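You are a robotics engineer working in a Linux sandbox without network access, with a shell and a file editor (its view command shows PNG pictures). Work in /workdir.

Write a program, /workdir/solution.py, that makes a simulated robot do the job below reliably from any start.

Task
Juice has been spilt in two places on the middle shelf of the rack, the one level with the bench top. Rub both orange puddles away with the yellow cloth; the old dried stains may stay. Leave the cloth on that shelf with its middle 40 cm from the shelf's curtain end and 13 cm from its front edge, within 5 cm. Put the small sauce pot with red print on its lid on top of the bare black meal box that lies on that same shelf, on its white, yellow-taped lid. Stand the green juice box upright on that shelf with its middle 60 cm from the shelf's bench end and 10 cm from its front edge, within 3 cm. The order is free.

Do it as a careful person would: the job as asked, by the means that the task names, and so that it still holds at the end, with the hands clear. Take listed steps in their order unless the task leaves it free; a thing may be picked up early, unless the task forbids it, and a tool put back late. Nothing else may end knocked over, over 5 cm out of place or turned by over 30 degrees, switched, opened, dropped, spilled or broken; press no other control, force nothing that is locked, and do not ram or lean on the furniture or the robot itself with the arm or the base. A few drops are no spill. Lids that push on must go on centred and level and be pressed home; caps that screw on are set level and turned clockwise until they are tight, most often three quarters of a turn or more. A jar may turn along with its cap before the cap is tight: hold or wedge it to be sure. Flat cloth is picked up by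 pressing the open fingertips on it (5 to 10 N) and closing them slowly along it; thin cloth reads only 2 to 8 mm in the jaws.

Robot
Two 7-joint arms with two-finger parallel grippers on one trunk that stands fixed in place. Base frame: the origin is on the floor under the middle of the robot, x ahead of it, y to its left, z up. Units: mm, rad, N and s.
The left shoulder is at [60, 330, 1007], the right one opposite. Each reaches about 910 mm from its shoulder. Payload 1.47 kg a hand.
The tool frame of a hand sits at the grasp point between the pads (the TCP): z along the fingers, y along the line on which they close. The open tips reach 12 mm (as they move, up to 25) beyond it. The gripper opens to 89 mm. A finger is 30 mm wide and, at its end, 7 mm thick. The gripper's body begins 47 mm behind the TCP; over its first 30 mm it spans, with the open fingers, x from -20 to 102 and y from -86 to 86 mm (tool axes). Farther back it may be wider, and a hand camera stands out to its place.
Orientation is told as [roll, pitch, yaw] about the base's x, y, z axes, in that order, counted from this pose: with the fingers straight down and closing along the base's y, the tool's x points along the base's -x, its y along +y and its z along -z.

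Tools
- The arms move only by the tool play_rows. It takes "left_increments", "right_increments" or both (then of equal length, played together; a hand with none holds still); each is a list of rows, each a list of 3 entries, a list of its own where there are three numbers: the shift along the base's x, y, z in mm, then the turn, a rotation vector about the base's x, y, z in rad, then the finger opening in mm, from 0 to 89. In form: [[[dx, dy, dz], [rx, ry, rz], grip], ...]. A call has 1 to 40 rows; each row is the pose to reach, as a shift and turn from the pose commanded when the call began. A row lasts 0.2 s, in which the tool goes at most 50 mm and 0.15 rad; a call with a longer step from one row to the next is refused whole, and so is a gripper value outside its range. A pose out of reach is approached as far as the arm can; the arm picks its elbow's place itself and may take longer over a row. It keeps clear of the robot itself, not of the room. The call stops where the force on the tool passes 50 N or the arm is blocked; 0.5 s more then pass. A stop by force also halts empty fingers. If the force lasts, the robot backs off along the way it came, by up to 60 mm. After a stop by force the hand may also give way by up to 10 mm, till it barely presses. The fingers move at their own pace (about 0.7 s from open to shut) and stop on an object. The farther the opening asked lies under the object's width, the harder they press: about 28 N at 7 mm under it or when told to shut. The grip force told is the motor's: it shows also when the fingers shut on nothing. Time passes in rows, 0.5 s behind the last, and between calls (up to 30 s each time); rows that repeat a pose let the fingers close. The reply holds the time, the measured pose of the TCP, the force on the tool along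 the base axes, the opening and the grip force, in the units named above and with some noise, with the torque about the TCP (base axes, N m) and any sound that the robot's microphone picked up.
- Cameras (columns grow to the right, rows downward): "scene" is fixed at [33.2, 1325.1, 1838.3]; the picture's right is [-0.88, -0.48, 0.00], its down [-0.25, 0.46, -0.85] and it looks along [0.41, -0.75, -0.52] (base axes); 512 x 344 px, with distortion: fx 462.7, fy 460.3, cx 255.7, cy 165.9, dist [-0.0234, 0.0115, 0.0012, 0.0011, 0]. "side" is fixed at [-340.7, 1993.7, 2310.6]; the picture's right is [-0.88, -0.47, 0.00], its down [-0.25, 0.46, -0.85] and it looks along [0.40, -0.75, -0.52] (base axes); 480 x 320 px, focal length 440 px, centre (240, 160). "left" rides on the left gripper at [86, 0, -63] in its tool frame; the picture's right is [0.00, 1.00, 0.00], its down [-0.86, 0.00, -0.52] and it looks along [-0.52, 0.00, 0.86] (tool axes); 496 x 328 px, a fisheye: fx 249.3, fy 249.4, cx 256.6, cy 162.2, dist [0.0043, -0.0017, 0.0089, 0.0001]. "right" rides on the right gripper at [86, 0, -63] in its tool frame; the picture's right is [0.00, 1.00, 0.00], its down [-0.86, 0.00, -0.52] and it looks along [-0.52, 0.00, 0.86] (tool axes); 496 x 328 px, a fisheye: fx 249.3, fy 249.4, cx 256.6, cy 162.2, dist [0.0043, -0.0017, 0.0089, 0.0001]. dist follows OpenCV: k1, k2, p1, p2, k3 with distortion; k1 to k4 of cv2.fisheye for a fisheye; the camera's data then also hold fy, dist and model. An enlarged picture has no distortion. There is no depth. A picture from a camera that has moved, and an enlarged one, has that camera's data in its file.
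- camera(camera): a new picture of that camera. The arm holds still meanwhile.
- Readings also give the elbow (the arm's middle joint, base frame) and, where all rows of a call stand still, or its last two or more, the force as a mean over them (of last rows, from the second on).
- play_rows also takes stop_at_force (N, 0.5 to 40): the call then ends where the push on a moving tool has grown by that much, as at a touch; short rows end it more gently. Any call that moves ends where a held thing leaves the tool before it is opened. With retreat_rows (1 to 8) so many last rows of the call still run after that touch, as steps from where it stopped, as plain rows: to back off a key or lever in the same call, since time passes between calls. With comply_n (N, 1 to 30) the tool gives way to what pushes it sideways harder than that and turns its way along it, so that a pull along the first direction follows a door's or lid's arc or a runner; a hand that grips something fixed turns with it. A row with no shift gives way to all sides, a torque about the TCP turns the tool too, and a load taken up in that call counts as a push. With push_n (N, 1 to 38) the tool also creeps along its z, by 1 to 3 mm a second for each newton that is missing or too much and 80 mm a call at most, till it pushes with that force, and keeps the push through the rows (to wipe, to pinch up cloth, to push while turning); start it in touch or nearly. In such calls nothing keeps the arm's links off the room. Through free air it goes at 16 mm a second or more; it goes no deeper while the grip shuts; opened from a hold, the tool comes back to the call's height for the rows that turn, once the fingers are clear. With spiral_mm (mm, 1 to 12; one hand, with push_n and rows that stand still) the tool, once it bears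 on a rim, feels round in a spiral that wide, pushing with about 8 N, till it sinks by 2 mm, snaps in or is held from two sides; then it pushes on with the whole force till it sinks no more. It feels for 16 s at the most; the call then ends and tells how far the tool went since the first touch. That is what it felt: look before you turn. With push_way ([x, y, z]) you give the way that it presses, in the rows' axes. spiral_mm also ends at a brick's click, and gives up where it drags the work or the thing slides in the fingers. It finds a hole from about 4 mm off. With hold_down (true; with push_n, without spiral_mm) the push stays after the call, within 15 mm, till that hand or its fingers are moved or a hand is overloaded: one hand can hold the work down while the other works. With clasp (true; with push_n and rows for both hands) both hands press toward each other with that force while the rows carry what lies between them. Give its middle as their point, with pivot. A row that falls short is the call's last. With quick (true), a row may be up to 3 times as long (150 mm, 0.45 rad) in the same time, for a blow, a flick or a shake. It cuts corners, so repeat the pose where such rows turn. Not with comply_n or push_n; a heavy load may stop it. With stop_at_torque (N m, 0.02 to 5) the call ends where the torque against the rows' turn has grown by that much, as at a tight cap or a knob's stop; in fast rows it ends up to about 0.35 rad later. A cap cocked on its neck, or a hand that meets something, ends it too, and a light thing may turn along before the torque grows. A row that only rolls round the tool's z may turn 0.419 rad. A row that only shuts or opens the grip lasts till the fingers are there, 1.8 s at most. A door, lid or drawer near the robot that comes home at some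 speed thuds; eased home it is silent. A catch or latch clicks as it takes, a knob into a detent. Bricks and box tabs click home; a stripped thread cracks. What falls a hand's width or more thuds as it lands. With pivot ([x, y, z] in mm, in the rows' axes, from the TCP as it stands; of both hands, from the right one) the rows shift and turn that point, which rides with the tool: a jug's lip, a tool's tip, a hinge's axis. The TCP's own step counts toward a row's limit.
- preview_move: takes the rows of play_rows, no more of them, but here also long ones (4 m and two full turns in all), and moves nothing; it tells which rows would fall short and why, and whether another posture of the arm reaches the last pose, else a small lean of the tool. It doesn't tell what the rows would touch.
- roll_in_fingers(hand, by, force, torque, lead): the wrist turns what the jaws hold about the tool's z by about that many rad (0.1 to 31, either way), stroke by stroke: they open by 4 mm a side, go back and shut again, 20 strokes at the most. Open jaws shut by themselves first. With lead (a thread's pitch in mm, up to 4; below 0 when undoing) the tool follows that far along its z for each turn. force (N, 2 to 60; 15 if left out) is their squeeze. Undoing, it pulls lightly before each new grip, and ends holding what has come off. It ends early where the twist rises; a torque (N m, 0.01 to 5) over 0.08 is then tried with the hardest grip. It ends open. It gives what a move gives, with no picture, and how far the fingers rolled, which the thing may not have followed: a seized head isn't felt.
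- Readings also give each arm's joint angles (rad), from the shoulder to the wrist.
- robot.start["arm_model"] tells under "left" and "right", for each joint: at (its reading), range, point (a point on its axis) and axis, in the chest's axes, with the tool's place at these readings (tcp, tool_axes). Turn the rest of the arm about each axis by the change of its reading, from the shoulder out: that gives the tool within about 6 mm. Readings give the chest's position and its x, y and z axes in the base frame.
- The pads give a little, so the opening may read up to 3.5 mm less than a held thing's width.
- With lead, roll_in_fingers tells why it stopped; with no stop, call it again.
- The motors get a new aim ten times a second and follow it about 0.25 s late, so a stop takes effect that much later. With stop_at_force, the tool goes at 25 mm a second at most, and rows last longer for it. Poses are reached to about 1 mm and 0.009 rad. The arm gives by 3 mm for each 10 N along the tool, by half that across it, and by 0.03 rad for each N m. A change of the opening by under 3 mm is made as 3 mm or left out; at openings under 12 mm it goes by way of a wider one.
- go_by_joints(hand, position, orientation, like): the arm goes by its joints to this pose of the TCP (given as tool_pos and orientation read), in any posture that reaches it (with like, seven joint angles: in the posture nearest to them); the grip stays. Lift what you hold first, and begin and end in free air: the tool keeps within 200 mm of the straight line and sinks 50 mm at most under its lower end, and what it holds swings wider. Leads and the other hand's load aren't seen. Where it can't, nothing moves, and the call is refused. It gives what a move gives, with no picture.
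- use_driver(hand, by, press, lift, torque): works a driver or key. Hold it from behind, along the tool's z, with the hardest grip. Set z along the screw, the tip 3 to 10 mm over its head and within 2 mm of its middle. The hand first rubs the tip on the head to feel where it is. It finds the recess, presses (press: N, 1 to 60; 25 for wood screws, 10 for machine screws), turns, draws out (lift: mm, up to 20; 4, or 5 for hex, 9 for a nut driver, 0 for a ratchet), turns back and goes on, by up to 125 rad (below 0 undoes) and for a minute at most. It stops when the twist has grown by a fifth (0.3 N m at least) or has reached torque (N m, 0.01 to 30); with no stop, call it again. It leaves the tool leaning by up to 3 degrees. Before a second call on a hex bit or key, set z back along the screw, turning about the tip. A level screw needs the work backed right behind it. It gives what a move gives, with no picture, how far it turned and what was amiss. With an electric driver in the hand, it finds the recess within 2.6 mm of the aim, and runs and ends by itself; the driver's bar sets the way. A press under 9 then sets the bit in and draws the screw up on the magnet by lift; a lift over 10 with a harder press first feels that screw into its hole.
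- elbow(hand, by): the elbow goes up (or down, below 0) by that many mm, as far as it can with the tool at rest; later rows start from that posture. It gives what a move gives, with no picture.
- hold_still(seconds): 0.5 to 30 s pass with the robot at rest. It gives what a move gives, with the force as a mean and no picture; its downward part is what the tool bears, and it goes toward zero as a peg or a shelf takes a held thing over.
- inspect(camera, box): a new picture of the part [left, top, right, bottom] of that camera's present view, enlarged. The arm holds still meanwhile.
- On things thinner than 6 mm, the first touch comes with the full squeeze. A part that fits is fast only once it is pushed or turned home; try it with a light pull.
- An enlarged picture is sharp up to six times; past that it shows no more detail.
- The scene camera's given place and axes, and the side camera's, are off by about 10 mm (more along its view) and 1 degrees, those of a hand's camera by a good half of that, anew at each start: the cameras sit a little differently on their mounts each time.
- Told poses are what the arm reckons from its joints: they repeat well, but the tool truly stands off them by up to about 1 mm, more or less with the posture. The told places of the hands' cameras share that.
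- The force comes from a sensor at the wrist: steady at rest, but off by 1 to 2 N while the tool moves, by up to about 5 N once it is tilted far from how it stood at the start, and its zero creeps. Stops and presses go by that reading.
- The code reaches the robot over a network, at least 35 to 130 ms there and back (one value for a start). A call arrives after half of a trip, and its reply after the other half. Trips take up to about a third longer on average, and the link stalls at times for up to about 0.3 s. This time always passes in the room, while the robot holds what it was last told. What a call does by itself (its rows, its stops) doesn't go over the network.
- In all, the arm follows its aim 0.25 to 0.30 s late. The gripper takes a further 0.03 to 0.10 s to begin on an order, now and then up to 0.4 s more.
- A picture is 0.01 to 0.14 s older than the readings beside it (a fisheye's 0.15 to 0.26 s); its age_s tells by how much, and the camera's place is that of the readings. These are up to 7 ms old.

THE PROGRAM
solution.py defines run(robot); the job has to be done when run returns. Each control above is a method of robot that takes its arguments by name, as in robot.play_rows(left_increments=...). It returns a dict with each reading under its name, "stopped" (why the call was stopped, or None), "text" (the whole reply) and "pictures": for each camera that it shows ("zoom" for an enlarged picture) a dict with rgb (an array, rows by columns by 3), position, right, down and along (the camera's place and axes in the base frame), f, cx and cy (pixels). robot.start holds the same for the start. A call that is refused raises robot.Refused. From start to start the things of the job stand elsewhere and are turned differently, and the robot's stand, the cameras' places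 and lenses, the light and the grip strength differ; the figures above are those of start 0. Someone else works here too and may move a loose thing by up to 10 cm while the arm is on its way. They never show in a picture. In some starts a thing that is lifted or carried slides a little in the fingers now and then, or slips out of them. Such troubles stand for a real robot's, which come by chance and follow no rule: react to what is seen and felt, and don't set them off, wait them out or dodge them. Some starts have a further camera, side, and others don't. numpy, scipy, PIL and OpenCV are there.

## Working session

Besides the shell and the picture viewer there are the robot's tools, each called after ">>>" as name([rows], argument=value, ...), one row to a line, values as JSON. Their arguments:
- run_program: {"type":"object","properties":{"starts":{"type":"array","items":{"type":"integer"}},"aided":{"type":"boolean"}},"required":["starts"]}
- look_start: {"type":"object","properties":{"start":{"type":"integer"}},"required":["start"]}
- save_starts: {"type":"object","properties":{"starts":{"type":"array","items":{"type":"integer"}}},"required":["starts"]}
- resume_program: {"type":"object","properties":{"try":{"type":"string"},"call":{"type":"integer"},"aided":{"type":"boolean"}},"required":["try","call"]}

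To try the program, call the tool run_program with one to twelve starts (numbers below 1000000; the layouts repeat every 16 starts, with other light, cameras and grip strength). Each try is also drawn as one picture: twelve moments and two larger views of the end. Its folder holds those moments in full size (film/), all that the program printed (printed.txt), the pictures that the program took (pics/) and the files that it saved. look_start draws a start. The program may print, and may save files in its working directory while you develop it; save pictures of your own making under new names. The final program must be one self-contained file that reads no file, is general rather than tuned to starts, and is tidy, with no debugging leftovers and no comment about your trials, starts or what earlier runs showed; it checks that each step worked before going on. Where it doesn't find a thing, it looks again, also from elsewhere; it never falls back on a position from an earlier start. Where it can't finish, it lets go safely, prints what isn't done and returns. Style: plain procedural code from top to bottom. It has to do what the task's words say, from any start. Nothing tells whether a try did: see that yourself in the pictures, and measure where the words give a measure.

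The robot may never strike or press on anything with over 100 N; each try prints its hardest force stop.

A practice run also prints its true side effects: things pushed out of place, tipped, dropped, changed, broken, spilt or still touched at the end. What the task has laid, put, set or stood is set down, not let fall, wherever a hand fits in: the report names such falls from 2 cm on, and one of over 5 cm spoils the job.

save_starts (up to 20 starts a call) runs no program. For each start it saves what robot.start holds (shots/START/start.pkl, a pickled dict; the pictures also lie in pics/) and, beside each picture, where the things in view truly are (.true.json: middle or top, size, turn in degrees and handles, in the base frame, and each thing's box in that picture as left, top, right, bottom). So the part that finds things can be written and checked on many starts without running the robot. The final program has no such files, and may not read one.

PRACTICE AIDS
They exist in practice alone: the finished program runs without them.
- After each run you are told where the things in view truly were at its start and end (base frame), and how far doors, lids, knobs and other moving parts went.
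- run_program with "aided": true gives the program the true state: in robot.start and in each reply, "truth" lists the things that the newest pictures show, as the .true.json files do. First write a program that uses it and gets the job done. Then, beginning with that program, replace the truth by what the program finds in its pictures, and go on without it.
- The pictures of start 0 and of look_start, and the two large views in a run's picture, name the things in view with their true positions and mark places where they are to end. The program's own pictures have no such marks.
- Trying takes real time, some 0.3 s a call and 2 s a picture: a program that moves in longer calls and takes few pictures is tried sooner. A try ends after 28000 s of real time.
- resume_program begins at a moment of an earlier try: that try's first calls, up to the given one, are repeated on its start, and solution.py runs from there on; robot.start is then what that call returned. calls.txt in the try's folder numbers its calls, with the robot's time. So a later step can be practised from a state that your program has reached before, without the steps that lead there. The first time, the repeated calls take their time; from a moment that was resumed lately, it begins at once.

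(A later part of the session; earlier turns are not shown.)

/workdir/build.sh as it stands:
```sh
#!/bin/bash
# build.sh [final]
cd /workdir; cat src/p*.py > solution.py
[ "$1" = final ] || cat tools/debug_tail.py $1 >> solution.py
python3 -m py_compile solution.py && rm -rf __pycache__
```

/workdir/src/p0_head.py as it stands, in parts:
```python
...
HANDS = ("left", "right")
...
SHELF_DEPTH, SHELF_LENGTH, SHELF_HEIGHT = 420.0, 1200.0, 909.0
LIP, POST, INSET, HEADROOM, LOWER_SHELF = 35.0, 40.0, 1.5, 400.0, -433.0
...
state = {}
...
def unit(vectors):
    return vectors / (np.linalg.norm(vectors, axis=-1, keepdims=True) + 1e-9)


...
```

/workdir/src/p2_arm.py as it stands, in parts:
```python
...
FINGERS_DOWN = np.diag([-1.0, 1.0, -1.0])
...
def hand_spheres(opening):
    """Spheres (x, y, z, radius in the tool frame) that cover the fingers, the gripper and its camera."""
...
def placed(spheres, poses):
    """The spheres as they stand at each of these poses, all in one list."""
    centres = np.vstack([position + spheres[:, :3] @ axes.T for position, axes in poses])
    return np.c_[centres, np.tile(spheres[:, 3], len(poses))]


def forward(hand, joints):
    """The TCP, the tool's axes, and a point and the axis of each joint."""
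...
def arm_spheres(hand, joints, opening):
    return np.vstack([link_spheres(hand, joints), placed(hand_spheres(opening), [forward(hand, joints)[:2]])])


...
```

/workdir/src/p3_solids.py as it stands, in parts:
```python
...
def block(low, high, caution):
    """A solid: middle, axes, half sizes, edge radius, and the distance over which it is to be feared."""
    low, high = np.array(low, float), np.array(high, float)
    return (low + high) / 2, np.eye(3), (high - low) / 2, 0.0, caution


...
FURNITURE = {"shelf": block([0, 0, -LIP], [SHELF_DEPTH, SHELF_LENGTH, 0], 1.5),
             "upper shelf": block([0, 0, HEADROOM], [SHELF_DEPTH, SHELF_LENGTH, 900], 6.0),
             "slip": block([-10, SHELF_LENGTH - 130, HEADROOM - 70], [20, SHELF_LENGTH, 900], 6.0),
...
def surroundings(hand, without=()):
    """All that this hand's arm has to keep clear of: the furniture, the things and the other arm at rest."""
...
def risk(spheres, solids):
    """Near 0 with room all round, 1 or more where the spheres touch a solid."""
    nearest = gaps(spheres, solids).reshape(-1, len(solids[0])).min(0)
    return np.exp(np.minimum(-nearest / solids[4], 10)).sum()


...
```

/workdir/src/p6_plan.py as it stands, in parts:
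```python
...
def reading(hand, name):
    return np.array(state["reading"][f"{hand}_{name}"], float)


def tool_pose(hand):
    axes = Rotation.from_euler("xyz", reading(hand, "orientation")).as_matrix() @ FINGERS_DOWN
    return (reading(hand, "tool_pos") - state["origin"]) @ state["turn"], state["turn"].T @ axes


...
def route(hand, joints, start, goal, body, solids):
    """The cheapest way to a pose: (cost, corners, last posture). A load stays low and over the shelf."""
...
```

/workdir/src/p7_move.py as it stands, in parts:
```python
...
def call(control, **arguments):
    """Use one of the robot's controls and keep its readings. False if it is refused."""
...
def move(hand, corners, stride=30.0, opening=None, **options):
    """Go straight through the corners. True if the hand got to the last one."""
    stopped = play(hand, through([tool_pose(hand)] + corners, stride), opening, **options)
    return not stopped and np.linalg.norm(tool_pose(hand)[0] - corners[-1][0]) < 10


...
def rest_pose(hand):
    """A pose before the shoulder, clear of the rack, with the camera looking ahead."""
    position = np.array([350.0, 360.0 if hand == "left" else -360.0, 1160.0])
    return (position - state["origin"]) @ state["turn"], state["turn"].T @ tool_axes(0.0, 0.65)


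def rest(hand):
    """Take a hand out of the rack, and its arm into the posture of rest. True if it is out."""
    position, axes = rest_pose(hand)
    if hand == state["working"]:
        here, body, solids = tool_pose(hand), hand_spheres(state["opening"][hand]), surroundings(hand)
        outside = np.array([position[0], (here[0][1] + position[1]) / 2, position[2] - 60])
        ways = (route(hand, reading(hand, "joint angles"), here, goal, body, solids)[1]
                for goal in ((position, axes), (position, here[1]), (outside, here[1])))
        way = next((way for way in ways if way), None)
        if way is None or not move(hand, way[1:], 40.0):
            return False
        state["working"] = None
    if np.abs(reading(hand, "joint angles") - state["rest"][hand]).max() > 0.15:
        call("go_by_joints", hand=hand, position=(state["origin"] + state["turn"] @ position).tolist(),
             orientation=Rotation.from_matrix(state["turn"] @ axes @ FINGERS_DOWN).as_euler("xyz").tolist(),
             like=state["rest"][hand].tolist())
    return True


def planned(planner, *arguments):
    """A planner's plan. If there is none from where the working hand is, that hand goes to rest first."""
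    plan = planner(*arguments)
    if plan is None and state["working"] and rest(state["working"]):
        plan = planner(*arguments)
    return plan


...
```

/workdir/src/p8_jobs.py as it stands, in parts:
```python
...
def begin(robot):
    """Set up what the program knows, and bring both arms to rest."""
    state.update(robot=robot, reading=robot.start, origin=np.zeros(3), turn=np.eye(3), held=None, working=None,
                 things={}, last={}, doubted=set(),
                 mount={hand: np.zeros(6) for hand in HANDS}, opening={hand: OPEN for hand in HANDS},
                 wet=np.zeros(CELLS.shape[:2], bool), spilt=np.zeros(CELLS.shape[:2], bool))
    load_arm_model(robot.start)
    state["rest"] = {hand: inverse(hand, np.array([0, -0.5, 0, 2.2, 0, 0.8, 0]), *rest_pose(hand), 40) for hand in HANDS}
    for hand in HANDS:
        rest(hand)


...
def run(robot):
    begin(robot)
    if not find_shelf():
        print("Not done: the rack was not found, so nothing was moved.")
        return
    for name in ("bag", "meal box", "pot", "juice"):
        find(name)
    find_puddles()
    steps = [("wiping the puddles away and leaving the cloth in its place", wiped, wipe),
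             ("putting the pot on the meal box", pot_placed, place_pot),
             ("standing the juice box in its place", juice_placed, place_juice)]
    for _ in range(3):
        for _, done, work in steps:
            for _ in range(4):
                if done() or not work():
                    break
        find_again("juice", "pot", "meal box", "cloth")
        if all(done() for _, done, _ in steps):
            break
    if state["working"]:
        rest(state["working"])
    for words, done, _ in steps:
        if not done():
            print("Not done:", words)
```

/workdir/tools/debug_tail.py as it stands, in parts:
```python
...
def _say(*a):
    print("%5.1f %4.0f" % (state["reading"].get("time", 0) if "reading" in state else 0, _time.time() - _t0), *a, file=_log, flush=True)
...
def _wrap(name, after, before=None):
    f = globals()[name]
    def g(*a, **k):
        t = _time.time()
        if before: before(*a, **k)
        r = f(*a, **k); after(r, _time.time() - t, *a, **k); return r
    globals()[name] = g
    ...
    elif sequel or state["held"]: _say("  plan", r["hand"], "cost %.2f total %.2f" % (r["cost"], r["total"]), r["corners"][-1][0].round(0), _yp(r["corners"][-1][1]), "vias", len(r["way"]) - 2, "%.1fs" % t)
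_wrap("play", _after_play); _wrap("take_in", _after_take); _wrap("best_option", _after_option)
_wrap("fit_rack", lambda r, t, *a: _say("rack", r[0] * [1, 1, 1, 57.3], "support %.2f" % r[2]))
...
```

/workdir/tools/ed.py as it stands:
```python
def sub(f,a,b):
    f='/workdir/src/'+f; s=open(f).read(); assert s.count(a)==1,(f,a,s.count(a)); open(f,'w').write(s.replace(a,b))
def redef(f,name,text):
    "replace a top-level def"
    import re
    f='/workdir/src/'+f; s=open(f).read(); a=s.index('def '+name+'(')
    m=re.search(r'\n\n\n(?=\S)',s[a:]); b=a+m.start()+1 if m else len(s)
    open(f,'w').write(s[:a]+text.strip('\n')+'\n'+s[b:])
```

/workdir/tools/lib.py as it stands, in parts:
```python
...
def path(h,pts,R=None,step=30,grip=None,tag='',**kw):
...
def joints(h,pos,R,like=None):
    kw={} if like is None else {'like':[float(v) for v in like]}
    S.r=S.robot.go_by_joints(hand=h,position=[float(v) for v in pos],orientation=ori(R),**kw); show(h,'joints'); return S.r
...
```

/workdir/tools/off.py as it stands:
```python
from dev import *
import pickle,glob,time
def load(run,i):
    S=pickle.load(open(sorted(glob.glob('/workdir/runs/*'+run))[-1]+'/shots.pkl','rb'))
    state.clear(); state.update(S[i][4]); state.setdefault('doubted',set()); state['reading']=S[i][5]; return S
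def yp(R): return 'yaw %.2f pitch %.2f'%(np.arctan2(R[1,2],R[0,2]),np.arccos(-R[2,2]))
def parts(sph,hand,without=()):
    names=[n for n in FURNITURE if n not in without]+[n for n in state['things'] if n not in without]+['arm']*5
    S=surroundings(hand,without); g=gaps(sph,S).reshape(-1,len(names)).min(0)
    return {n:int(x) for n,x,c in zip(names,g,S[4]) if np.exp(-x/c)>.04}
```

```bash
cd /workdir && cat tools/ed.py && python3 - <<'E'
import sys; sys.path.insert(0,'tools')
from ed import *
s=open('src/p7_move.py').read()
a=s.index('def rest(hand):'); b=s.index('def planned(')
s=s[:a]+'''def turn_joints(hand, posture):
    """Take an arm by its joints to a posture near the one it has. False if it was stopped."""
    position, axes = forward(hand, posture)[:2]
    angles = Rotation.from_matrix(state["turn"] @ axes @ FINGERS_DOWN).as_euler("xyz")
    return not (call("go_by_joints", hand=hand, position=(state["origin"] + state["turn"] @ position).tolist(),
                     orientation=angles.tolist(), like=posture.tolist()) and state["reading"]["stopped"])


def unwinding(hand, joints):
    """Short steps to the posture of rest. An arm that is wound round stands upright to spin its joints back."""
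    corners = [joints, state["rest"][hand]]
    if np.abs(corners[1] - joints).max() > 1.0:
        corners[1:1] = [posture * [1, 0, 1, 0, 1, 0, 1] + [0, 0, 0, 0.9, 0, 0, 0] for posture in corners]
    return [posture for start, end in zip(corners, corners[1:])
            for posture in np.linspace(start, end, 2 + int(np.abs(end - start).max() / 0.6))[1:]]


def withdraw(hand):
    """Take the working hand out of the rack. True if it is out."""
    (position, axes), here = rest_pose(hand), tool_pose(hand)
    body, solids = hand_spheres(state["opening"][hand]), surroundings(hand)
    outside = np.array([position[0], (here[0][1] + position[1]) / 2, position[2] - 60])
    ways = (route(hand, reading(hand, "joint angles"), here, goal, body, solids)[1]
            for goal in ((position, axes), (position, here[1]), (outside, here[1])))
    way = next((way for way in ways if way), None)
    return way is not None and move(hand, way[1:], 40.0)


def rest(hand):
    """Withdraw the working hand and, where there is room for it, give its arm the posture of rest again."""
    if not withdraw(hand):
        return False
    state["working"], joints = None, reading(hand, "joint angles")
    postures = unwinding(hand, joints)
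    spheres = np.vstack([arm_spheres(hand, posture, state["opening"][hand]) for posture in postures])
    if np.abs(joints - postures[-1]).max() > 0.15 and risk(spheres, surroundings(hand)) < 0.02:
        return all(turn_joints(hand, posture) for posture in postures)
    return True


'''+s[b:]
open('src/p7_move.py','w').write(s)
s=open('src/p8_jobs.py').read()
s=s.replace('''    for hand in HANDS:
        rest(hand)
''','''    for hand in HANDS:
        turn_joints(hand, state["rest"][hand])
''').replace('''    if state["working"]:
        rest(state["working"])
    for words''','''    if state["working"]:
        withdraw(state["working"])
    for words''')
open('src/p8_jobs.py','w').write(s)
s=open('src/p3_solids.py').read()
s=s.replace('block([0, 0, HEADROOM], [SHELF_DEPTH, SHELF_LENGTH, 900], 6.0)','block([0, 0, HEADROOM], [SHELF_DEPTH, SHELF_LENGTH, 1400], 6.0)')
open('src/p3_solids.py','w').write(s)
E
cat tools/dev.py
cd tools && cat > t_unw.py <<'E'
from off import *
import os
np.set_printoptions(precision=2, suppress=True, linewidth=200)
rng=np.random.default_rng(0); n=0
for d in sorted(glob.glob('/workdir/runs/01[1-4]*')):
    S=pickle.load(open(d+'/shots.pkl','rb'))
    for i in rng.choice(np.arange(5,len(S)),4,replace=False):
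        state.clear(); state.update(S[i][4]); state['reading']=S[i][5]; h=S[i][0]
        if state['held']: continue
        (p,R),here=rest_pose(h),tool_pose(h); sol=surroundings(h); body=hand_spheres(state['opening'][h])
        outside = np.array([p[0], (here[0][1] + p[1]) / 2, p[2] - 60])
        for k,goal in enumerate(((p,R),(p,here[1]),(outside,here[1]))):
            c,way,q=route(h,reading(h,'joint angles'),here,goal,body,sol)
            if way: break
        if not way: print(d[-11:],i,h,'NO WAY OUT',here[0],reading(h,'joint angles')); continue
        P=unwinding(h,q); fine=np.vstack([np.linspace(a,b,5) for a,b in zip([q]+P,P)])
        sp=np.vstack([arm_spheres(h,x,89) for x in fine]); hs=np.vstack([placed(hand_spheres(89),[forward(h,x)[:2]]) for x in fine])
        T=np.array([forward(h,x)[0] for x in fine]).reshape(-1,5,3)
        dev=max(np.linalg.norm(np.cross(t-t[0],unit(t[-1]-t[0])),axis=1).max() for t in T); sink=max(min(t[0,2],t[-1,2])-t[:,2].min() for t in T)
        n+=1
        if np.abs(q-P[-1]).max()>.6 or k:
            print(d[-11:],i,h[0],k,'cost %.2f'%c,q,'steps',len(P),'risk %.3f maxx %.0f minz %.0f maxz %.0f dev %.0f sink %.0f'%(risk(sp,sol),(sp[:,0]+sp[:,3]).max()+state['origin'][0],(hs[:,2]-hs[:,3]).min()+909,(hs[:,2]+hs[:,3]).max()+909,dev,sink))
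print(n)
E
python3 t_unw.py
```

```text
def sub(f,a,b):
    f='/workdir/src/'+f; s=open(f).read(); assert s.count(a)==1,(f,a,s.count(a)); open(f,'w').write(s.replace(a,b))
def redef(f,name,text):
    "replace a top-level def"
    import re
    f='/workdir/src/'+f; s=open(f).read(); a=s.index('def '+name+'(')
    m=re.search(r'\n\n\n(?=\S)',s[a:]); b=a+m.start()+1 if m else len(s)
    open(f,'w').write(s[:a]+text.strip('\n')+'\n'+s[b:])
import glob,sys,numpy as np
sys.path.insert(0,'/workdir/tools')
np.set_printoptions(precision=2,suppress=True,linewidth=200)
for f in sorted(glob.glob('/workdir/src/p*.py')): exec(compile(open(f).read(),f,'exec'))
011_start55 12 l 0 cost 0.16 [-1.12 -0.71  0.32  2.11 -2.44 -1.28  2.26] steps 11 risk 0.000 maxx 543 minz 1141 maxz 1827 dev 14 sink 0
011_start63 13 l 0 cost 0.21 [-1.02 -0.69  0.29  2.1  -2.5  -1.24  2.33] steps 11 risk 0.000 maxx 548 minz 1142 maxz 1827 dev 13 sink 0
011_start63 11 l 0 cost 0.16 [-1.09 -0.7   0.31  2.1  -2.46 -1.27  2.29] steps 11 risk 0.000 maxx 543 minz 1142 maxz 1827 dev 13 sink 0
011_start64 7 l 0 cost 0.14 [ 0.64 -1.26 -0.32  2.5  -0.59  1.27  0.44] steps 2 risk 0.000 maxx 395 minz 1143 maxz 1417 dev 1 sink 0
011_start64 12 l 0 cost 0.08 [ 0.6  -1.25 -0.31  2.51 -0.56  1.25  0.41] steps 2 risk 0.000 maxx 395 minz 1143 maxz 1417 dev 1 sink 0
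012_start67 11 r 0 cost 0.18 [ 0.65 -1.26 -0.33  2.5  -0.6   1.28  0.45] steps 2 risk 0.000 maxx 394 minz 1141 maxz 1416 dev 1 sink 0
012_start67 10 r 0 cost 0.09 [ 0.75 -1.29 -0.35  2.49 -0.67  1.34  0.51] steps 2 risk 0.000 maxx 394 minz 1141 maxz 1417 dev 1 sink 0
012_start73 15 l 0 cost 0.23 [ 1.1  -0.83 -0.41  2.11  2.4  -1.31 -2.4 ] steps 11 risk 0.002 maxx 563 minz 1143 maxz 1828 dev 15 sink 0
012_start73 12 l 0 cost 0.93 [ 2.6   1.15 -2.98  2.52  0.43  1.18 -0.48] steps 11 risk 0.000 maxx 517 minz 1143 maxz 1828 dev 13 sink 0
013_start82 10 r 0 cost 0.25 [-1.92  1.46  2.77  2.44 -0.95  1.67  0.78] steps 11 risk 14.864 maxx 517 minz 1141 maxz 1827 dev 24 sink 0
013_start82 17 l 0 cost 0.69 [ 2.55  1.16 -2.96  2.52  0.48  1.2  -0.52] steps 11 risk 18.038 maxx 518 minz 1141 maxz 1827 dev 14 sink 0
013_start83 10 r 0 cost 0.18 [ 0.64 -1.26 -0.32  2.5  -0.6   1.28  0.44] steps 2 risk 0.000 maxx 394 minz 1142 maxz 1416 dev 1 sink 0
013_start85 15 l 0 cost 0.08 [ 0.59 -1.24 -0.31  2.51 -0.56  1.25  0.4 ] steps 2 risk 0.000 maxx 395 minz 1143 maxz 1417 dev 1 sink 0
013_start88 64 r 0 cost 0.28 [-1.8   1.5   2.78  2.43 -1.    1.77  0.84] steps 11 risk 15.200 maxx 517 minz 1141 maxz 1827 dev 26 sink 0
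014_start66 12 r 0 cost 0.25 [-2.17  1.37  2.77  2.47 -0.81  1.48  0.64] steps 11 risk 16.908 maxx 516 minz 1143 maxz 1828 dev 22 sink 0
94
```

```bash
cd /workdir/tools && python3 - <<'E'
from ed import *
redef('p7_move.py','unwinding','''
def unwinding(hand, joints):
    """Short steps to the posture of rest. An arm that is wound round spins back upright, leaning away from the rack."""
    corners = [joints, state["rest"][hand]]
    if np.abs(corners[1] - joints).max() > 1.0:
        lean, twist = 0.7 if hand == "right" else -0.7, np.clip((joints[0] - joints[2]) / 2, -2.2, 2.2)
        corners[1:1] = [np.array([lean + twist, 0, lean - twist, 0.9, joints[4], 0, joints[6]]),
                        np.array([lean, 0, lean, 0.9, 0, 0, 0])]
    return [posture for start, end in zip(corners, corners[1:])
            for posture in np.linspace(start, end, 2 + int(np.abs(end - start).max() / 0.6))[1:]]
''')
E
python3 t_unw.py | grep -v "steps 2"
```

```text
011_start55 12 l 0 cost 0.16 [-1.12 -0.71  0.32  2.11 -2.44 -1.28  2.26] steps 11 risk 0.000 maxx 450 minz 1141 maxz 1827 dev 32 sink 0
011_start63 13 l 0 cost 0.21 [-1.02 -0.69  0.29  2.1  -2.5  -1.24  2.33] steps 11 risk 0.000 maxx 447 minz 1142 maxz 1827 dev 32 sink 0
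011_start63 11 l 0 cost 0.16 [-1.09 -0.7   0.31  2.1  -2.46 -1.27  2.29] steps 11 risk 0.000 maxx 447 minz 1142 maxz 1827 dev 32 sink 0
012_start73 15 l 0 cost 0.23 [ 1.1  -0.83 -0.41  2.11  2.4  -1.31 -2.4 ] steps 11 risk 0.000 maxx 497 minz 1143 maxz 1829 dev 48 sink 0
012_start73 12 l 0 cost 0.93 [ 2.6   1.15 -2.98  2.52  0.43  1.18 -0.48] steps 10 risk 0.000 maxx 443 minz 1143 maxz 1829 dev 32 sink 0
013_start82 10 r 0 cost 0.25 [-1.92  1.46  2.77  2.44 -0.95  1.67  0.78] steps 10 risk 0.000 maxx 447 minz 1141 maxz 1827 dev 34 sink 0
013_start82 17 l 0 cost 0.69 [ 2.55  1.16 -2.96  2.52  0.48  1.2  -0.52] steps 10 risk 0.000 maxx 443 minz 1141 maxz 1827 dev 32 sink 0
013_start88 64 r 0 cost 0.28 [-1.8   1.5   2.78  2.43 -1.    1.77  0.84] steps 10 risk 0.000 maxx 447 minz 1141 maxz 1827 dev 34 sink 0
014_start66 12 r 0 cost 0.25 [-2.17  1.37  2.77  2.47 -0.81  1.48  0.64] steps 10 risk 0.000 maxx 449 minz 1143 maxz 1828 dev 34 sink 0
94
```

```bash
cd /workdir && python3 - <<'E'
s=open('tools/debug_tail.py').read()
s=s.replace('_wrap("play", _after_play);','''def _after_turn(r, t, hand, posture):
    e = np.abs(reading(hand, "joint angles") - posture).max()
    _say("   joints", hand[0], "%s off %.2f" % (" ".join("%.2f" % x for x in posture), e), "" if r else "STOP", "JOINTS-OFF" * bool(e > 0.35), state["reading"]["stopped"] or "")
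_wrap("turn_joints", _after_turn)
_wrap("play", _after_play);''')
open('tools/debug_tail.py','w').write(s)
E
cat > tools/windtest.py <<'E'
def _run(robot):
    begin(robot)
    for hand, q in (("left", [-1.12,-0.71,0.32,2.11,-2.44,-1.28,2.26]), ("left", [2.6,1.15,-2.98,2.52,0.43,1.18,-0.48]), ("right", [-1.92,1.46,2.77,2.44,-0.95,1.67,0.78]), ("right", [-2.17,1.37,2.77,2.47,-0.81,1.48,0.64])):
        q = np.array(q); _say("wind")
        for p in unwinding(hand, q)[::-1][1:] + [q]: turn_joints(hand, p)
        _say("unwind")
        for p in unwinding(hand, reading(hand, "joint angles")): turn_joints(hand, p)
E
./build.sh tools/windtest.py
```

```text
(no output)
```

>>> run_program(starts=[66])

```text
start 66: the program ran to its end; ended at 171 s after 84 calls; force stops 0; side effects: none; picture: runs/015_start66/film.png
truly, at the start (base frame, mm): cleaning cloth middle [620.0, 399.0, 921.0], its own corners [[541.0, 467.0, 912.0], [538.0, 453.0, 918.0], [531.0, 454.0, 923.0], [550.0, 467.0, 930.0]], 29% lying open; middle rack shelf top [709.0, 200.0, 909.0], turned -90.0 degrees; chilli sauce pot middle [652.0, -298.0, 925.0], turned -146.0 degrees; taped box of rice middle [614.0, -155.0, 934.0], turned -177.0 degrees; juice box middle [700.0, 60.0, 968.0], turned -90.0 degrees; order slip middle [529.0, 378.0, 1456.0], its own corners [[500.0, 386.0, 1334.0], [500.0, 324.0, 1339.0], [576.0, 364.0, 1577.0], [575.0, 423.0, 1572.0]], 37% lying open; bag of order two middle [585.0, 302.0, 1474.0]; lid middle [700.0, 60.0, 1025.0], turned -90.0 degrees; bag of order one middle [595.0, -8.0, 1481.0]; order slip middle [549.0, 94.0, 1479.0], its own corners [[504.0, 139.0, 1351.0], [496.0, 77.0, 1358.0], [591.0, 56.0, 1605.0], [598.0, 112.0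, 1593.0]], 44% lying open
truly, at the end (base frame, mm): cleaning cloth middle [620.0, 399.0, 921.0], its own corners [[541.0, 467.0, 912.0], [538.0, 453.0, 918.0], [531.0, 454.0, 923.0], [550.0, 467.0, 930.0]], 29% lying open; middle rack shelf top [709.0, 200.0, 909.0], turned -90.0 degrees; chilli sauce pot middle [652.0, -298.0, 925.0], turned -146.0 degrees; taped box of rice middle [614.0, -155.0, 934.0], turned -177.0 degrees; juice box middle [700.0, 60.0, 968.0], turned -90.0 degrees; order slip middle [529.0, 378.0, 1456.0], its own corners [[500.0, 386.0, 1334.0], [500.0, 324.0, 1339.0], [576.0, 364.0, 1577.0], [575.0, 423.0, 1572.0]], 37% lying open; bag of order two middle [585.0, 302.0, 1474.0]; order label middle [763.0, -302.0, 1106.0], its own corners [[740.0, -264.0, 1069.0], [757.0, -340.0, 1069.0], [781.0, -340.0, 1144.0], [778.0, -262.0, 1144.0]], 59% lying open; bag of order three middle [574.0, 609.0, 1476.0]
```

```bash
cd /workdir && cut -c1-110 runs/015_start66/log.txt | awk '{$2="";print}' | sed 's/joints //' | paste - - | column -t -s$'\t'
```

```text
bash: column: command not found
```

View /workdir/runs/015_start66/film.png

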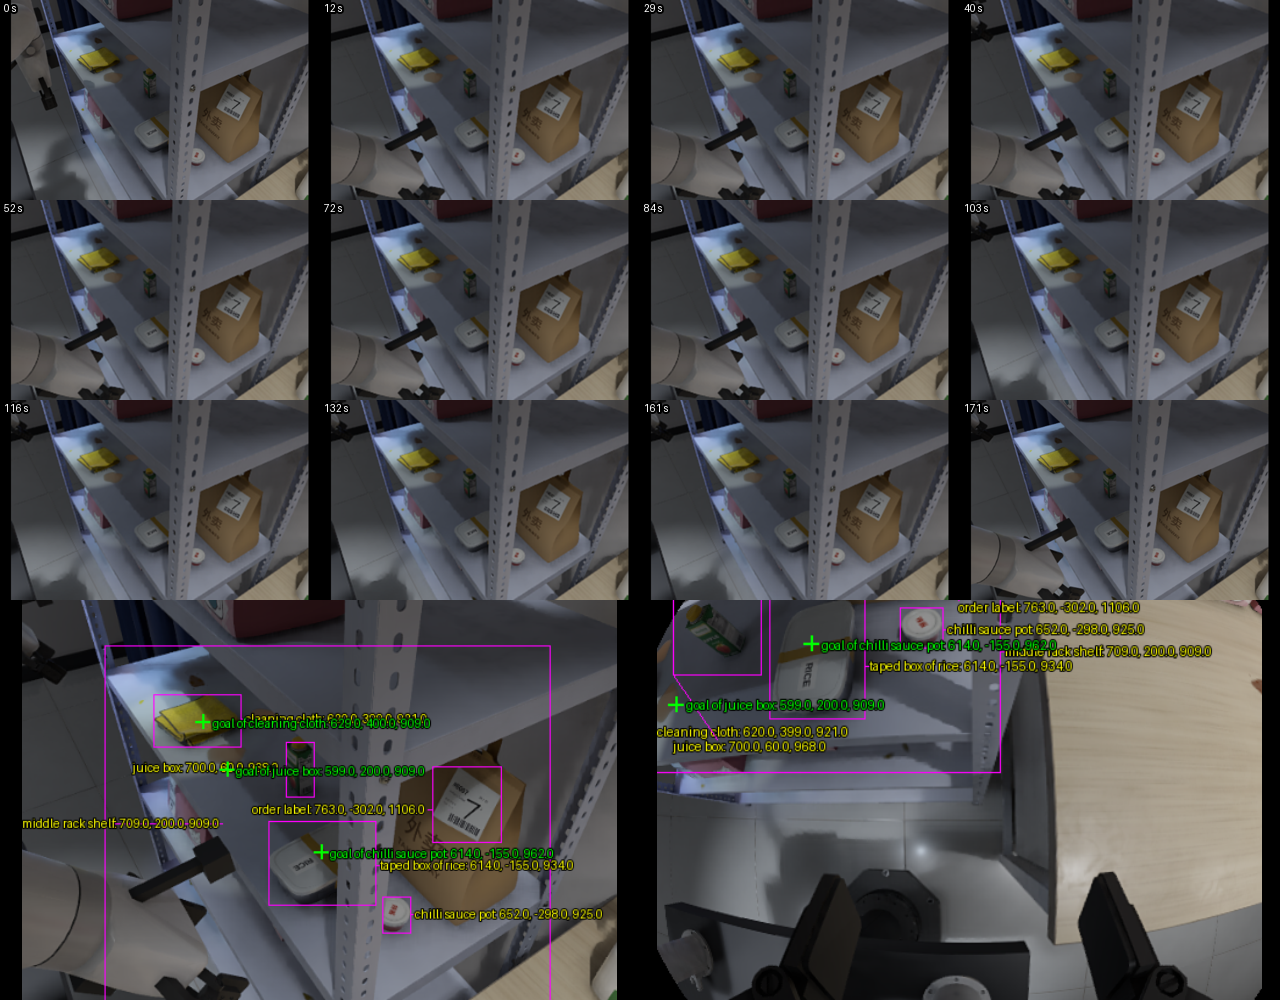

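```bash
cd /workdir && awk '{$2="";print}' runs/015_start66/log.txt | sed 's/joints //' | cut -c1-90 | paste - -
```

```text
3.7  l -0.03 -1.14 -0.07 2.54 -0.02 1.09 -0.08 off 0.00	7.0  r -0.03 -1.14 -0.07 2.54 -0.02 1.09 -0.08 off 0.01
7.0  wind	8.4  l -0.25 -0.76 -0.28 1.99 -0.01 0.73 -0.05 off 0.01
9.8  l -0.48 -0.38 -0.49 1.45 -0.01 0.36 -0.03 off 0.01	11.1  l -0.70 0.00 -0.70 0.90 0.00 0.00 0.00 off 0.05
12.5  l -0.84 0.00 -0.56 0.90 -0.49 0.00 0.45 off 0.19	13.8  l -0.99 0.00 -0.41 0.90 -0.98 0.00 0.90 off 0.33
15.1  l -1.13 0.00 -0.27 0.90 -1.46 0.00 1.36 off 0.48 JOINTS-OFF	16.6  l -1.28 0.00 -0.12 0.90 -1.95 0.00 1.81 off 0.62 JOINTS-OFF
18.1  l -1.42 0.00 0.02 0.90 -2.44 0.00 2.26 off 0.77 JOINTS-OFF	20.0  l -1.32 -0.24 0.12 1.30 -2.44 -0.43 2.26 off 0.08
22.1  l -1.22 -0.47 0.22 1.71 -2.44 -0.85 2.26 off 0.02	23.5  l -1.12 -0.71 0.32 2.11 -2.44 -1.28 2.26 off 0.01
23.5  unwind	24.7  l -1.21 -0.47 0.21 1.71 -2.44 -0.85 2.26 off 0.04
26.0  l -1.31 -0.24 0.11 1.30 -2.44 -0.43 2.26 off 0.13	28.0  l -1.41 0.00 0.01 0.90 -2.44 0.00 2.26 off 0.06
29.3  l -1.27 0.00 -0.13 0.90 -1.95 0.00 1.81 off 0.09	30.7  l -1.13 0.00 -0.27 0.90 -1.47 0.00 1.35 off 0.22
32.1  l -0.99 0.00 -0.41 0.90 -0.98 0.00 0.90 off 0.36 JOINTS-OFF	33.5  l -0.84 0.00 -0.56 0.90 -0.49 0.00 0.45 off 0.50 JOINTS-OFF
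35.0  l -0.70 0.00 -0.70 0.90 0.00 0.00 0.00 off 0.63 JOINTS-OFF	36.7  l -0.48 -0.38 -0.49 1.45 -0.01 0.36 -0.03 off 0.00
38.3  l -0.25 -0.76 -0.28 1.99 -0.01 0.73 -0.05 off 0.01	40.4  l -0.03 -1.14 -0.07 2.54 -0.02 1.09 -0.08 off 0.00
40.4  wind	42.6  l -0.25 -0.76 -0.28 1.99 -0.01 0.73 -0.05 off 0.01
44.0  l -0.48 -0.38 -0.49 1.45 -0.01 0.36 -0.03 off 0.01	46.1  l -0.70 0.00 -0.70 0.90 0.00 0.00 0.00 off 0.04
47.6  l -0.15 0.00 -1.25 0.90 0.11 0.00 -0.12 off 0.54 JOINTS-OFF	49.5  l 0.40 0.00 -1.80 0.90 0.21 0.00 -0.24 off 1.09 JOINTS-OFF
52.0  l 0.95 0.00 -2.35 0.90 0.32 0.00 -0.36 off 1.64 JOINTS-OFF	55.9  l 1.50 0.00 -2.90 0.90 0.43 0.00 -0.48 off 2.19 JOINTS-OFF
59.6  l 1.87 0.38 -2.93 1.44 0.43 0.39 -0.48 off 0.08	61.8  l 2.23 0.77 -2.95 1.98 0.43 0.79 -0.48 off 0.06
63.2  l 2.60 1.15 -2.98 2.52 0.43 1.18 -0.48 off 0.07	63.2  unwind
64.5  l 2.19 0.78 -2.94 1.98 0.49 0.80 -0.53 off 0.02	66.7  l 1.84 0.39 -2.92 1.44 0.49 0.40 -0.53 off 0.07
68.2  l 1.50 0.00 -2.90 0.90 0.49 0.00 -0.53 off 0.04	70.3  l 0.95 0.00 -2.35 0.90 0.37 0.00 -0.40 off 0.50 JOINTS-OFF
72.4  l 0.40 0.00 -1.80 0.90 0.24 0.00 -0.27 off 1.05 JOINTS-OFF	75.0  l -0.15 0.00 -1.25 0.90 0.12 0.00 -0.13 off 1.59 JOINTS-OFF
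78.2  l -0.70 0.00 -0.70 0.90 0.00 0.00 0.00 off 2.13 JOINTS-OFF	81.5  l -0.48 -0.38 -0.49 1.45 -0.01 0.36 -0.03 off 0.01
83.7  l -0.25 -0.76 -0.28 1.99 -0.01 0.73 -0.05 off 0.01	85.1  l -0.03 -1.14 -0.07 2.54 -0.02 1.09 -0.08 off 0.01
85.1  wind	86.5  r 0.21 -0.76 0.19 1.99 -0.01 0.73 -0.05 off 0.01
87.9  r 0.46 -0.38 0.44 1.45 -0.01 0.36 -0.03 off 0.01	89.3  r 0.70 0.00 0.70 0.90 0.00 0.00 0.00 off 0.04
90.6  r 0.15 0.00 1.25 0.90 -0.24 0.00 0.20 off 0.51 JOINTS-OFF	92.5  r -0.40 0.00 1.80 0.90 -0.47 0.00 0.39 off 1.06 JOINTS-OFF
95.8  r -0.95 0.00 2.35 0.90 -0.71 0.00 0.58 off 1.61 JOINTS-OFF	98.8  r -1.50 0.00 2.90 0.90 -0.95 0.00 0.78 off 2.16 JOINTS-OFF
102.9  r -1.64 0.49 2.86 1.41 -0.95 0.56 0.78 off 0.05	105.0  r -1.78 0.97 2.81 1.93 -0.95 1.11 0.78 off 0.02
106.4  r -1.92 1.46 2.77 2.44 -0.95 1.67 0.78 off 0.00	106.4  unwind
107.8  r -1.78 0.98 2.81 1.93 -0.95 1.11 0.78 off 0.02	110.0  r -1.64 0.49 2.86 1.41 -0.95 0.56 0.78 off 0.05
111.6  r -1.50 0.00 2.90 0.90 -0.95 0.00 0.78 off 0.15	113.2  r -0.95 0.00 2.35 0.90 -0.71 0.00 0.59 off 0.39 JOINTS-OFF
115.8  r -0.40 0.00 1.80 0.90 -0.48 0.00 0.39 off 0.92 JOINTS-OFF	118.3  r 0.15 0.00 1.25 0.90 -0.24 0.00 0.20 off 1.46 JOINTS-OFF
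121.3  r 0.70 0.00 0.70 0.90 0.00 0.00 0.00 off 2.00 JOINTS-OFF	124.6  r 0.46 -0.38 0.44 1.45 -0.01 0.36 -0.03 off 0.01
126.0  r 0.21 -0.76 0.19 1.99 -0.01 0.73 -0.05 off 0.01	127.4  r -0.03 -1.14 -0.07 2.54 -0.02 1.09 -0.08 off 0.01
127.4  wind	128.8  r 0.21 -0.76 0.19 1.99 -0.01 0.73 -0.05 off 0.01
130.4  r 0.46 -0.38 0.44 1.45 -0.01 0.36 -0.03 off 0.01	131.8  r 0.70 0.00 0.70 0.90 0.00 0.00 0.00 off 0.05
133.1  r 0.15 0.00 1.25 0.90 -0.20 0.00 0.16 off 0.51 JOINTS-OFF	135.8  r -0.40 0.00 1.80 0.90 -0.41 0.00 0.32 off 1.05 JOINTS-OFF
138.2  r -0.95 0.00 2.35 0.90 -0.61 0.00 0.48 off 1.60 JOINTS-OFF	141.4  r -1.50 0.00 2.90 0.90 -0.81 0.00 0.64 off 2.15 JOINTS-OFF
144.9  r -1.72 0.46 2.86 1.42 -0.81 0.49 0.64 off 0.06	147.1  r -1.95 0.91 2.81 1.95 -0.81 0.99 0.64 off 0.03
148.4  r -2.17 1.37 2.77 2.47 -0.81 1.48 0.64 off 0.02	148.4  unwind
150.6  r -1.93 0.92 2.81 1.95 -0.83 0.99 0.65 off 0.03	152.7  r -1.72 0.46 2.86 1.42 -0.83 0.50 0.65 off 0.05
154.2  r -1.50 0.00 2.90 0.90 -0.83 0.00 0.65 off 0.13	156.3  r -0.95 0.00 2.35 0.90 -0.62 0.00 0.49 off 0.42 JOINTS-OFF
158.3  r -0.40 0.00 1.80 0.90 -0.41 0.00 0.33 off 0.96 JOINTS-OFF	160.8  r 0.15 0.00 1.25 0.90 -0.21 0.00 0.16 off 1.49 JOINTS-OFF
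163.8  r 0.70 0.00 0.70 0.90 0.00 0.00 0.00 off 2.04 JOINTS-OFF	167.2  r 0.46 -0.38 0.44 1.45 -0.01 0.36 -0.03 off 0.00
169.3  r 0.21 -0.76 0.19 1.99 -0.01 0.73 -0.05 off 0.01	170.9  r -0.03 -1.14 -0.07 2.54 -0.02 1.09 -0.08 off 0.01
170.9  END	
```

```bash
cd /workdir/tools && python3 - <<'E'
from ed import *
sub('p7_move.py','np.array([lean + twist, 0, lean - twist','np.array([lean + twist, -0.14, lean - twist')
sub('p7_move.py','np.array([lean, 0, lean, 0.9','np.array([lean, -0.14, lean, 0.9')
E
python3 t_unw.py | grep -v "steps 2"; cd ..; ./build.sh tools/windtest.py
```

```text
011_start55 12 l 0 cost 0.16 [-1.12 -0.71  0.32  2.11 -2.44 -1.28  2.26] steps 11 risk 0.000 maxx 444 minz 1141 maxz 1852 dev 36 sink 0
011_start63 13 l 0 cost 0.21 [-1.02 -0.69  0.29  2.1  -2.5  -1.24  2.33] steps 11 risk 0.000 maxx 441 minz 1142 maxz 1852 dev 36 sink 0
011_start63 11 l 0 cost 0.16 [-1.09 -0.7   0.31  2.1  -2.46 -1.27  2.29] steps 11 risk 0.000 maxx 441 minz 1142 maxz 1853 dev 36 sink 0
012_start73 15 l 0 cost 0.23 [ 1.1  -0.83 -0.41  2.11  2.4  -1.31 -2.4 ] steps 11 risk 0.000 maxx 488 minz 1143 maxz 1852 dev 51 sink 0
012_start73 12 l 0 cost 0.93 [ 2.6   1.15 -2.98  2.52  0.43  1.18 -0.48] steps 10 risk 0.000 maxx 454 minz 1143 maxz 1852 dev 36 sink 0
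013_start82 10 r 0 cost 0.25 [-1.92  1.46  2.77  2.44 -0.95  1.67  0.78] steps 10 risk 0.000 maxx 441 minz 1141 maxz 1850 dev 39 sink 0
013_start82 17 l 0 cost 0.69 [ 2.55  1.16 -2.96  2.52  0.48  1.2  -0.52] steps 10 risk 0.001 maxx 454 minz 1141 maxz 1850 dev 36 sink 0
013_start88 64 r 0 cost 0.28 [-1.8   1.5   2.78  2.43 -1.    1.77  0.84] steps 10 risk 0.000 maxx 433 minz 1141 maxz 1850 dev 40 sink 0
014_start66 12 r 0 cost 0.25 [-2.17  1.37  2.77  2.47 -0.81  1.48  0.64] steps 10 risk 0.001 maxx 456 minz 1143 maxz 1851 dev 40 sink 0
94
```

>>> run_program(starts=[66])

```text
start 66: the program ran to its end; ended at 133 s after 84 calls; force stops 0; side effects: none; picture: runs/016_start66/film.png
truly, at the start (base frame, mm): cleaning cloth middle [620.0, 399.0, 921.0], its own corners [[541.0, 467.0, 912.0], [538.0, 453.0, 918.0], [531.0, 454.0, 923.0], [550.0, 467.0, 930.0]], 29% lying open; middle rack shelf top [709.0, 200.0, 909.0], turned -90.0 degrees; chilli sauce pot middle [652.0, -298.0, 925.0], turned -146.0 degrees; taped box of rice middle [614.0, -155.0, 934.0], turned -177.0 degrees; juice box middle [700.0, 60.0, 968.0], turned -90.0 degrees; order slip middle [529.0, 378.0, 1456.0], its own corners [[500.0, 386.0, 1334.0], [500.0, 324.0, 1339.0], [576.0, 364.0, 1577.0], [575.0, 423.0, 1572.0]], 37% lying open; bag of order two middle [585.0, 302.0, 1474.0]; lid middle [700.0, 60.0, 1025.0], turned -90.0 degrees; bag of order one middle [595.0, -8.0, 1481.0]; order slip middle [549.0, 94.0, 1479.0], its own corners [[504.0, 139.0, 1351.0], [496.0, 77.0, 1358.0], [591.0, 56.0, 1605.0], [598.0, 112.0, 1593.0]], 44% lying open
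truly, at the end (base frame, mm): cleaning cloth middle [620.0, 399.0, 921.0], its own corners [[541.0, 467.0, 912.0], [538.0, 453.0, 918.0], [531.0, 454.0, 923.0], [550.0, 467.0, 930.0]], 29% lying open; middle rack shelf top [709.0, 200.0, 909.0], turned -90.0 degrees; chilli sauce pot middle [652.0, -298.0, 925.0], turned -146.0 degrees; taped box of rice middle [614.0, -155.0, 934.0], turned -177.0 degrees; juice box middle [700.0, 60.0, 968.0], turned -90.0 degrees; order slip middle [529.0, 378.0, 1456.0], its own corners [[500.0, 386.0, 1334.0], [500.0, 324.0, 1339.0], [576.0, 364.0, 1577.0], [575.0, 423.0, 1572.0]], 37% lying open; bag of order two middle [585.0, 302.0, 1474.0]; order label middle [763.0, -302.0, 1106.0], its own corners [[740.0, -264.0, 1069.0], [757.0, -340.0, 1069.0], [781.0, -340.0, 1144.0], [778.0, -262.0, 1144.0]], 59% lying open; bag of order three middle [574.0, 609.0, 1476.0]
```

```bash
cd /workdir && awk '{$2="";print}' runs/016_start66/log.txt | sed 's/joints //' | awk '{ if ($2=="wind"||$2=="unwind") printf "\n%s:", $2; else printf " %s(%s)", $11, $4}'
```

```text
 0.01(-1.14) 0.00(-1.14)
wind: 0.00(-0.80) 0.01(-0.47) 0.06(-0.14) 0.03(-0.14) 0.01(-0.14) 0.03(-0.14) 0.06(-0.14) 0.10(-0.14) 0.03(-0.33) 0.01(-0.52) 0.01(-0.71)
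unwind: 0.02(-0.52) 0.10(-0.33) 0.13(-0.14) 0.06(-0.14) 0.05(-0.14) 0.03(-0.14) 0.07(-0.14) 0.04(-0.14) 0.01(-0.47) 0.01(-0.80) 0.01(-1.14)
wind: 0.01(-0.80) 0.01(-0.47) 0.05(-0.14) 0.01(-0.14) 0.03(-0.14) 0.09(-0.14) 0.13(-0.14) 0.10(0.29) 0.07(0.72) 0.07(1.15)
unwind: 0.01(0.73) 0.09(0.29) 0.07(-0.14) 0.06(-0.14) 0.04(-0.14) 0.02(-0.14) 0.01(-0.14) 0.03(-0.47) 0.01(-0.80) 0.00(-1.14)
wind: 0.01(-0.80) 0.01(-0.47) 0.06(-0.14) 0.53(-0.14) 1.08(-0.14) 1.63(-0.14) 0.18(-0.14) 0.08(0.39) 0.02(0.93) 0.01(1.46)
unwind: 0.02(0.93) 0.08(0.40) 0.21(-0.14) 0.37(-0.14) 0.92(-0.14) 1.47(-0.14) 0.09(-0.14) 0.01(-0.47) 0.00(-0.80) 0.01(-1.14)
wind: 0.01(-0.80) 0.01(-0.47) 0.07(-0.14) 0.54(-0.14) 1.09(-0.14) 1.64(-0.14) 1.46(-0.14) 0.08(0.36) 0.03(0.87) 0.02(1.37)
unwind: 0.03(0.87) 0.09(0.37) 0.17(-0.14) 0.40(-0.14) 0.95(-0.14) 1.50(-0.14) 0.01(-0.14) 0.04(-0.47) 0.01(-0.80) 0.01(-1.14) ()
```

```bash
cd /workdir/tools && python3 - <<'E'
from ed import *
sub('p7_move.py','np.array([lean + twist, -0.14, lean - twist','np.array([lean + twist, -0.25, lean - twist')
sub('p7_move.py','np.array([lean, -0.14, lean, 0.9','np.array([lean, -0.25, lean, 0.9')
s=open('debug_tail.py').read()
s=s.replace('''"JOINTS-OFF" * bool(e > 0.35)''','''("JOINTS-OFF " + " ".join("%.2f" % x for x in reading(hand, "joint angles")) + state["reading"]["text"][:0]) * bool(e > 0.35)''')
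open('debug_tail.py','w').write(s)
E
python3 t_unw.py | grep -v "steps 2"; cd ..; ./build.sh tools/windtest.py
```

```text
011_start55 12 l 0 cost 0.16 [-1.12 -0.71  0.32  2.11 -2.44 -1.28  2.26] steps 11 risk 0.000 maxx 440 minz 1141 maxz 1872 dev 40 sink 0
011_start63 13 l 0 cost 0.21 [-1.02 -0.69  0.29  2.1  -2.5  -1.24  2.33] steps 11 risk 0.000 maxx 436 minz 1142 maxz 1872 dev 40 sink 0
011_start63 11 l 0 cost 0.16 [-1.09 -0.7   0.31  2.1  -2.46 -1.27  2.29] steps 11 risk 0.000 maxx 437 minz 1142 maxz 1872 dev 40 sink 0
012_start73 15 l 0 cost 0.23 [ 1.1  -0.83 -0.41  2.11  2.4  -1.31 -2.4 ] steps 11 risk 0.000 maxx 481 minz 1143 maxz 1868 dev 54 sink 0
012_start73 12 l 0 cost 0.93 [ 2.6   1.15 -2.98  2.52  0.43  1.18 -0.48] steps 10 risk 0.000 maxx 465 minz 1143 maxz 1868 dev 40 sink 0
013_start82 10 r 0 cost 0.25 [-1.92  1.46  2.77  2.44 -0.95  1.67  0.78] steps 10 risk 0.000 maxx 444 minz 1141 maxz 1866 dev 43 sink 0
013_start82 17 l 0 cost 0.69 [ 2.55  1.16 -2.96  2.52  0.48  1.2  -0.52] steps 10 risk 0.013 maxx 464 minz 1141 maxz 1866 dev 40 sink 0
013_start88 64 r 0 cost 0.28 [-1.8   1.5   2.78  2.43 -1.    1.77  0.84] steps 10 risk 0.000 maxx 435 minz 1141 maxz 1866 dev 43 sink 0
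014_start66 12 r 0 cost 0.25 [-2.17  1.37  2.77  2.47 -0.81  1.48  0.64] steps 10 risk 0.002 maxx 461 minz 1143 maxz 1867 dev 43 sink 0
94
```

>>> run_program(starts=[66])

```text
start 66: the program ran to its end; ended at 128 s after 84 calls; force stops 0; side effects: none; picture: runs/017_start66/film.png
truly, at the start (base frame, mm): cleaning cloth middle [620.0, 399.0, 921.0], its own corners [[541.0, 467.0, 912.0], [538.0, 453.0, 918.0], [531.0, 454.0, 923.0], [550.0, 467.0, 930.0]], 29% lying open; middle rack shelf top [709.0, 200.0, 909.0], turned -90.0 degrees; chilli sauce pot middle [652.0, -298.0, 925.0], turned -146.0 degrees; taped box of rice middle [614.0, -155.0, 934.0], turned -177.0 degrees; juice box middle [700.0, 60.0, 968.0], turned -90.0 degrees; order slip middle [529.0, 378.0, 1456.0], its own corners [[500.0, 386.0, 1334.0], [500.0, 324.0, 1339.0], [576.0, 364.0, 1577.0], [575.0, 423.0, 1572.0]], 37% lying open; bag of order two middle [585.0, 302.0, 1474.0]; lid middle [700.0, 60.0, 1025.0], turned -90.0 degrees; bag of order one middle [595.0, -8.0, 1481.0]; order slip middle [549.0, 94.0, 1479.0], its own corners [[504.0, 139.0, 1351.0], [496.0, 77.0, 1358.0], [591.0, 56.0, 1605.0], [598.0, 112.0, 1593.0]], 44% lying open
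truly, at the end (base frame, mm): cleaning cloth middle [620.0, 399.0, 921.0], its own corners [[541.0, 467.0, 912.0], [538.0, 453.0, 918.0], [531.0, 454.0, 923.0], [550.0, 467.0, 930.0]], 29% lying open; middle rack shelf top [709.0, 200.0, 909.0], turned -90.0 degrees; chilli sauce pot middle [652.0, -298.0, 925.0], turned -146.0 degrees; taped box of rice middle [614.0, -155.0, 934.0], turned -177.0 degrees; juice box middle [700.0, 60.0, 968.0], turned -90.0 degrees; order slip middle [529.0, 378.0, 1456.0], its own corners [[500.0, 386.0, 1334.0], [500.0, 324.0, 1339.0], [576.0, 364.0, 1577.0], [575.0, 423.0, 1572.0]], 37% lying open; bag of order two middle [585.0, 302.0, 1474.0]; order label middle [763.0, -302.0, 1106.0], its own corners [[740.0, -264.0, 1069.0], [757.0, -340.0, 1069.0], [781.0, -340.0, 1144.0], [778.0, -262.0, 1144.0]], 59% lying open; bag of order three middle [574.0, 609.0, 1476.0]
```

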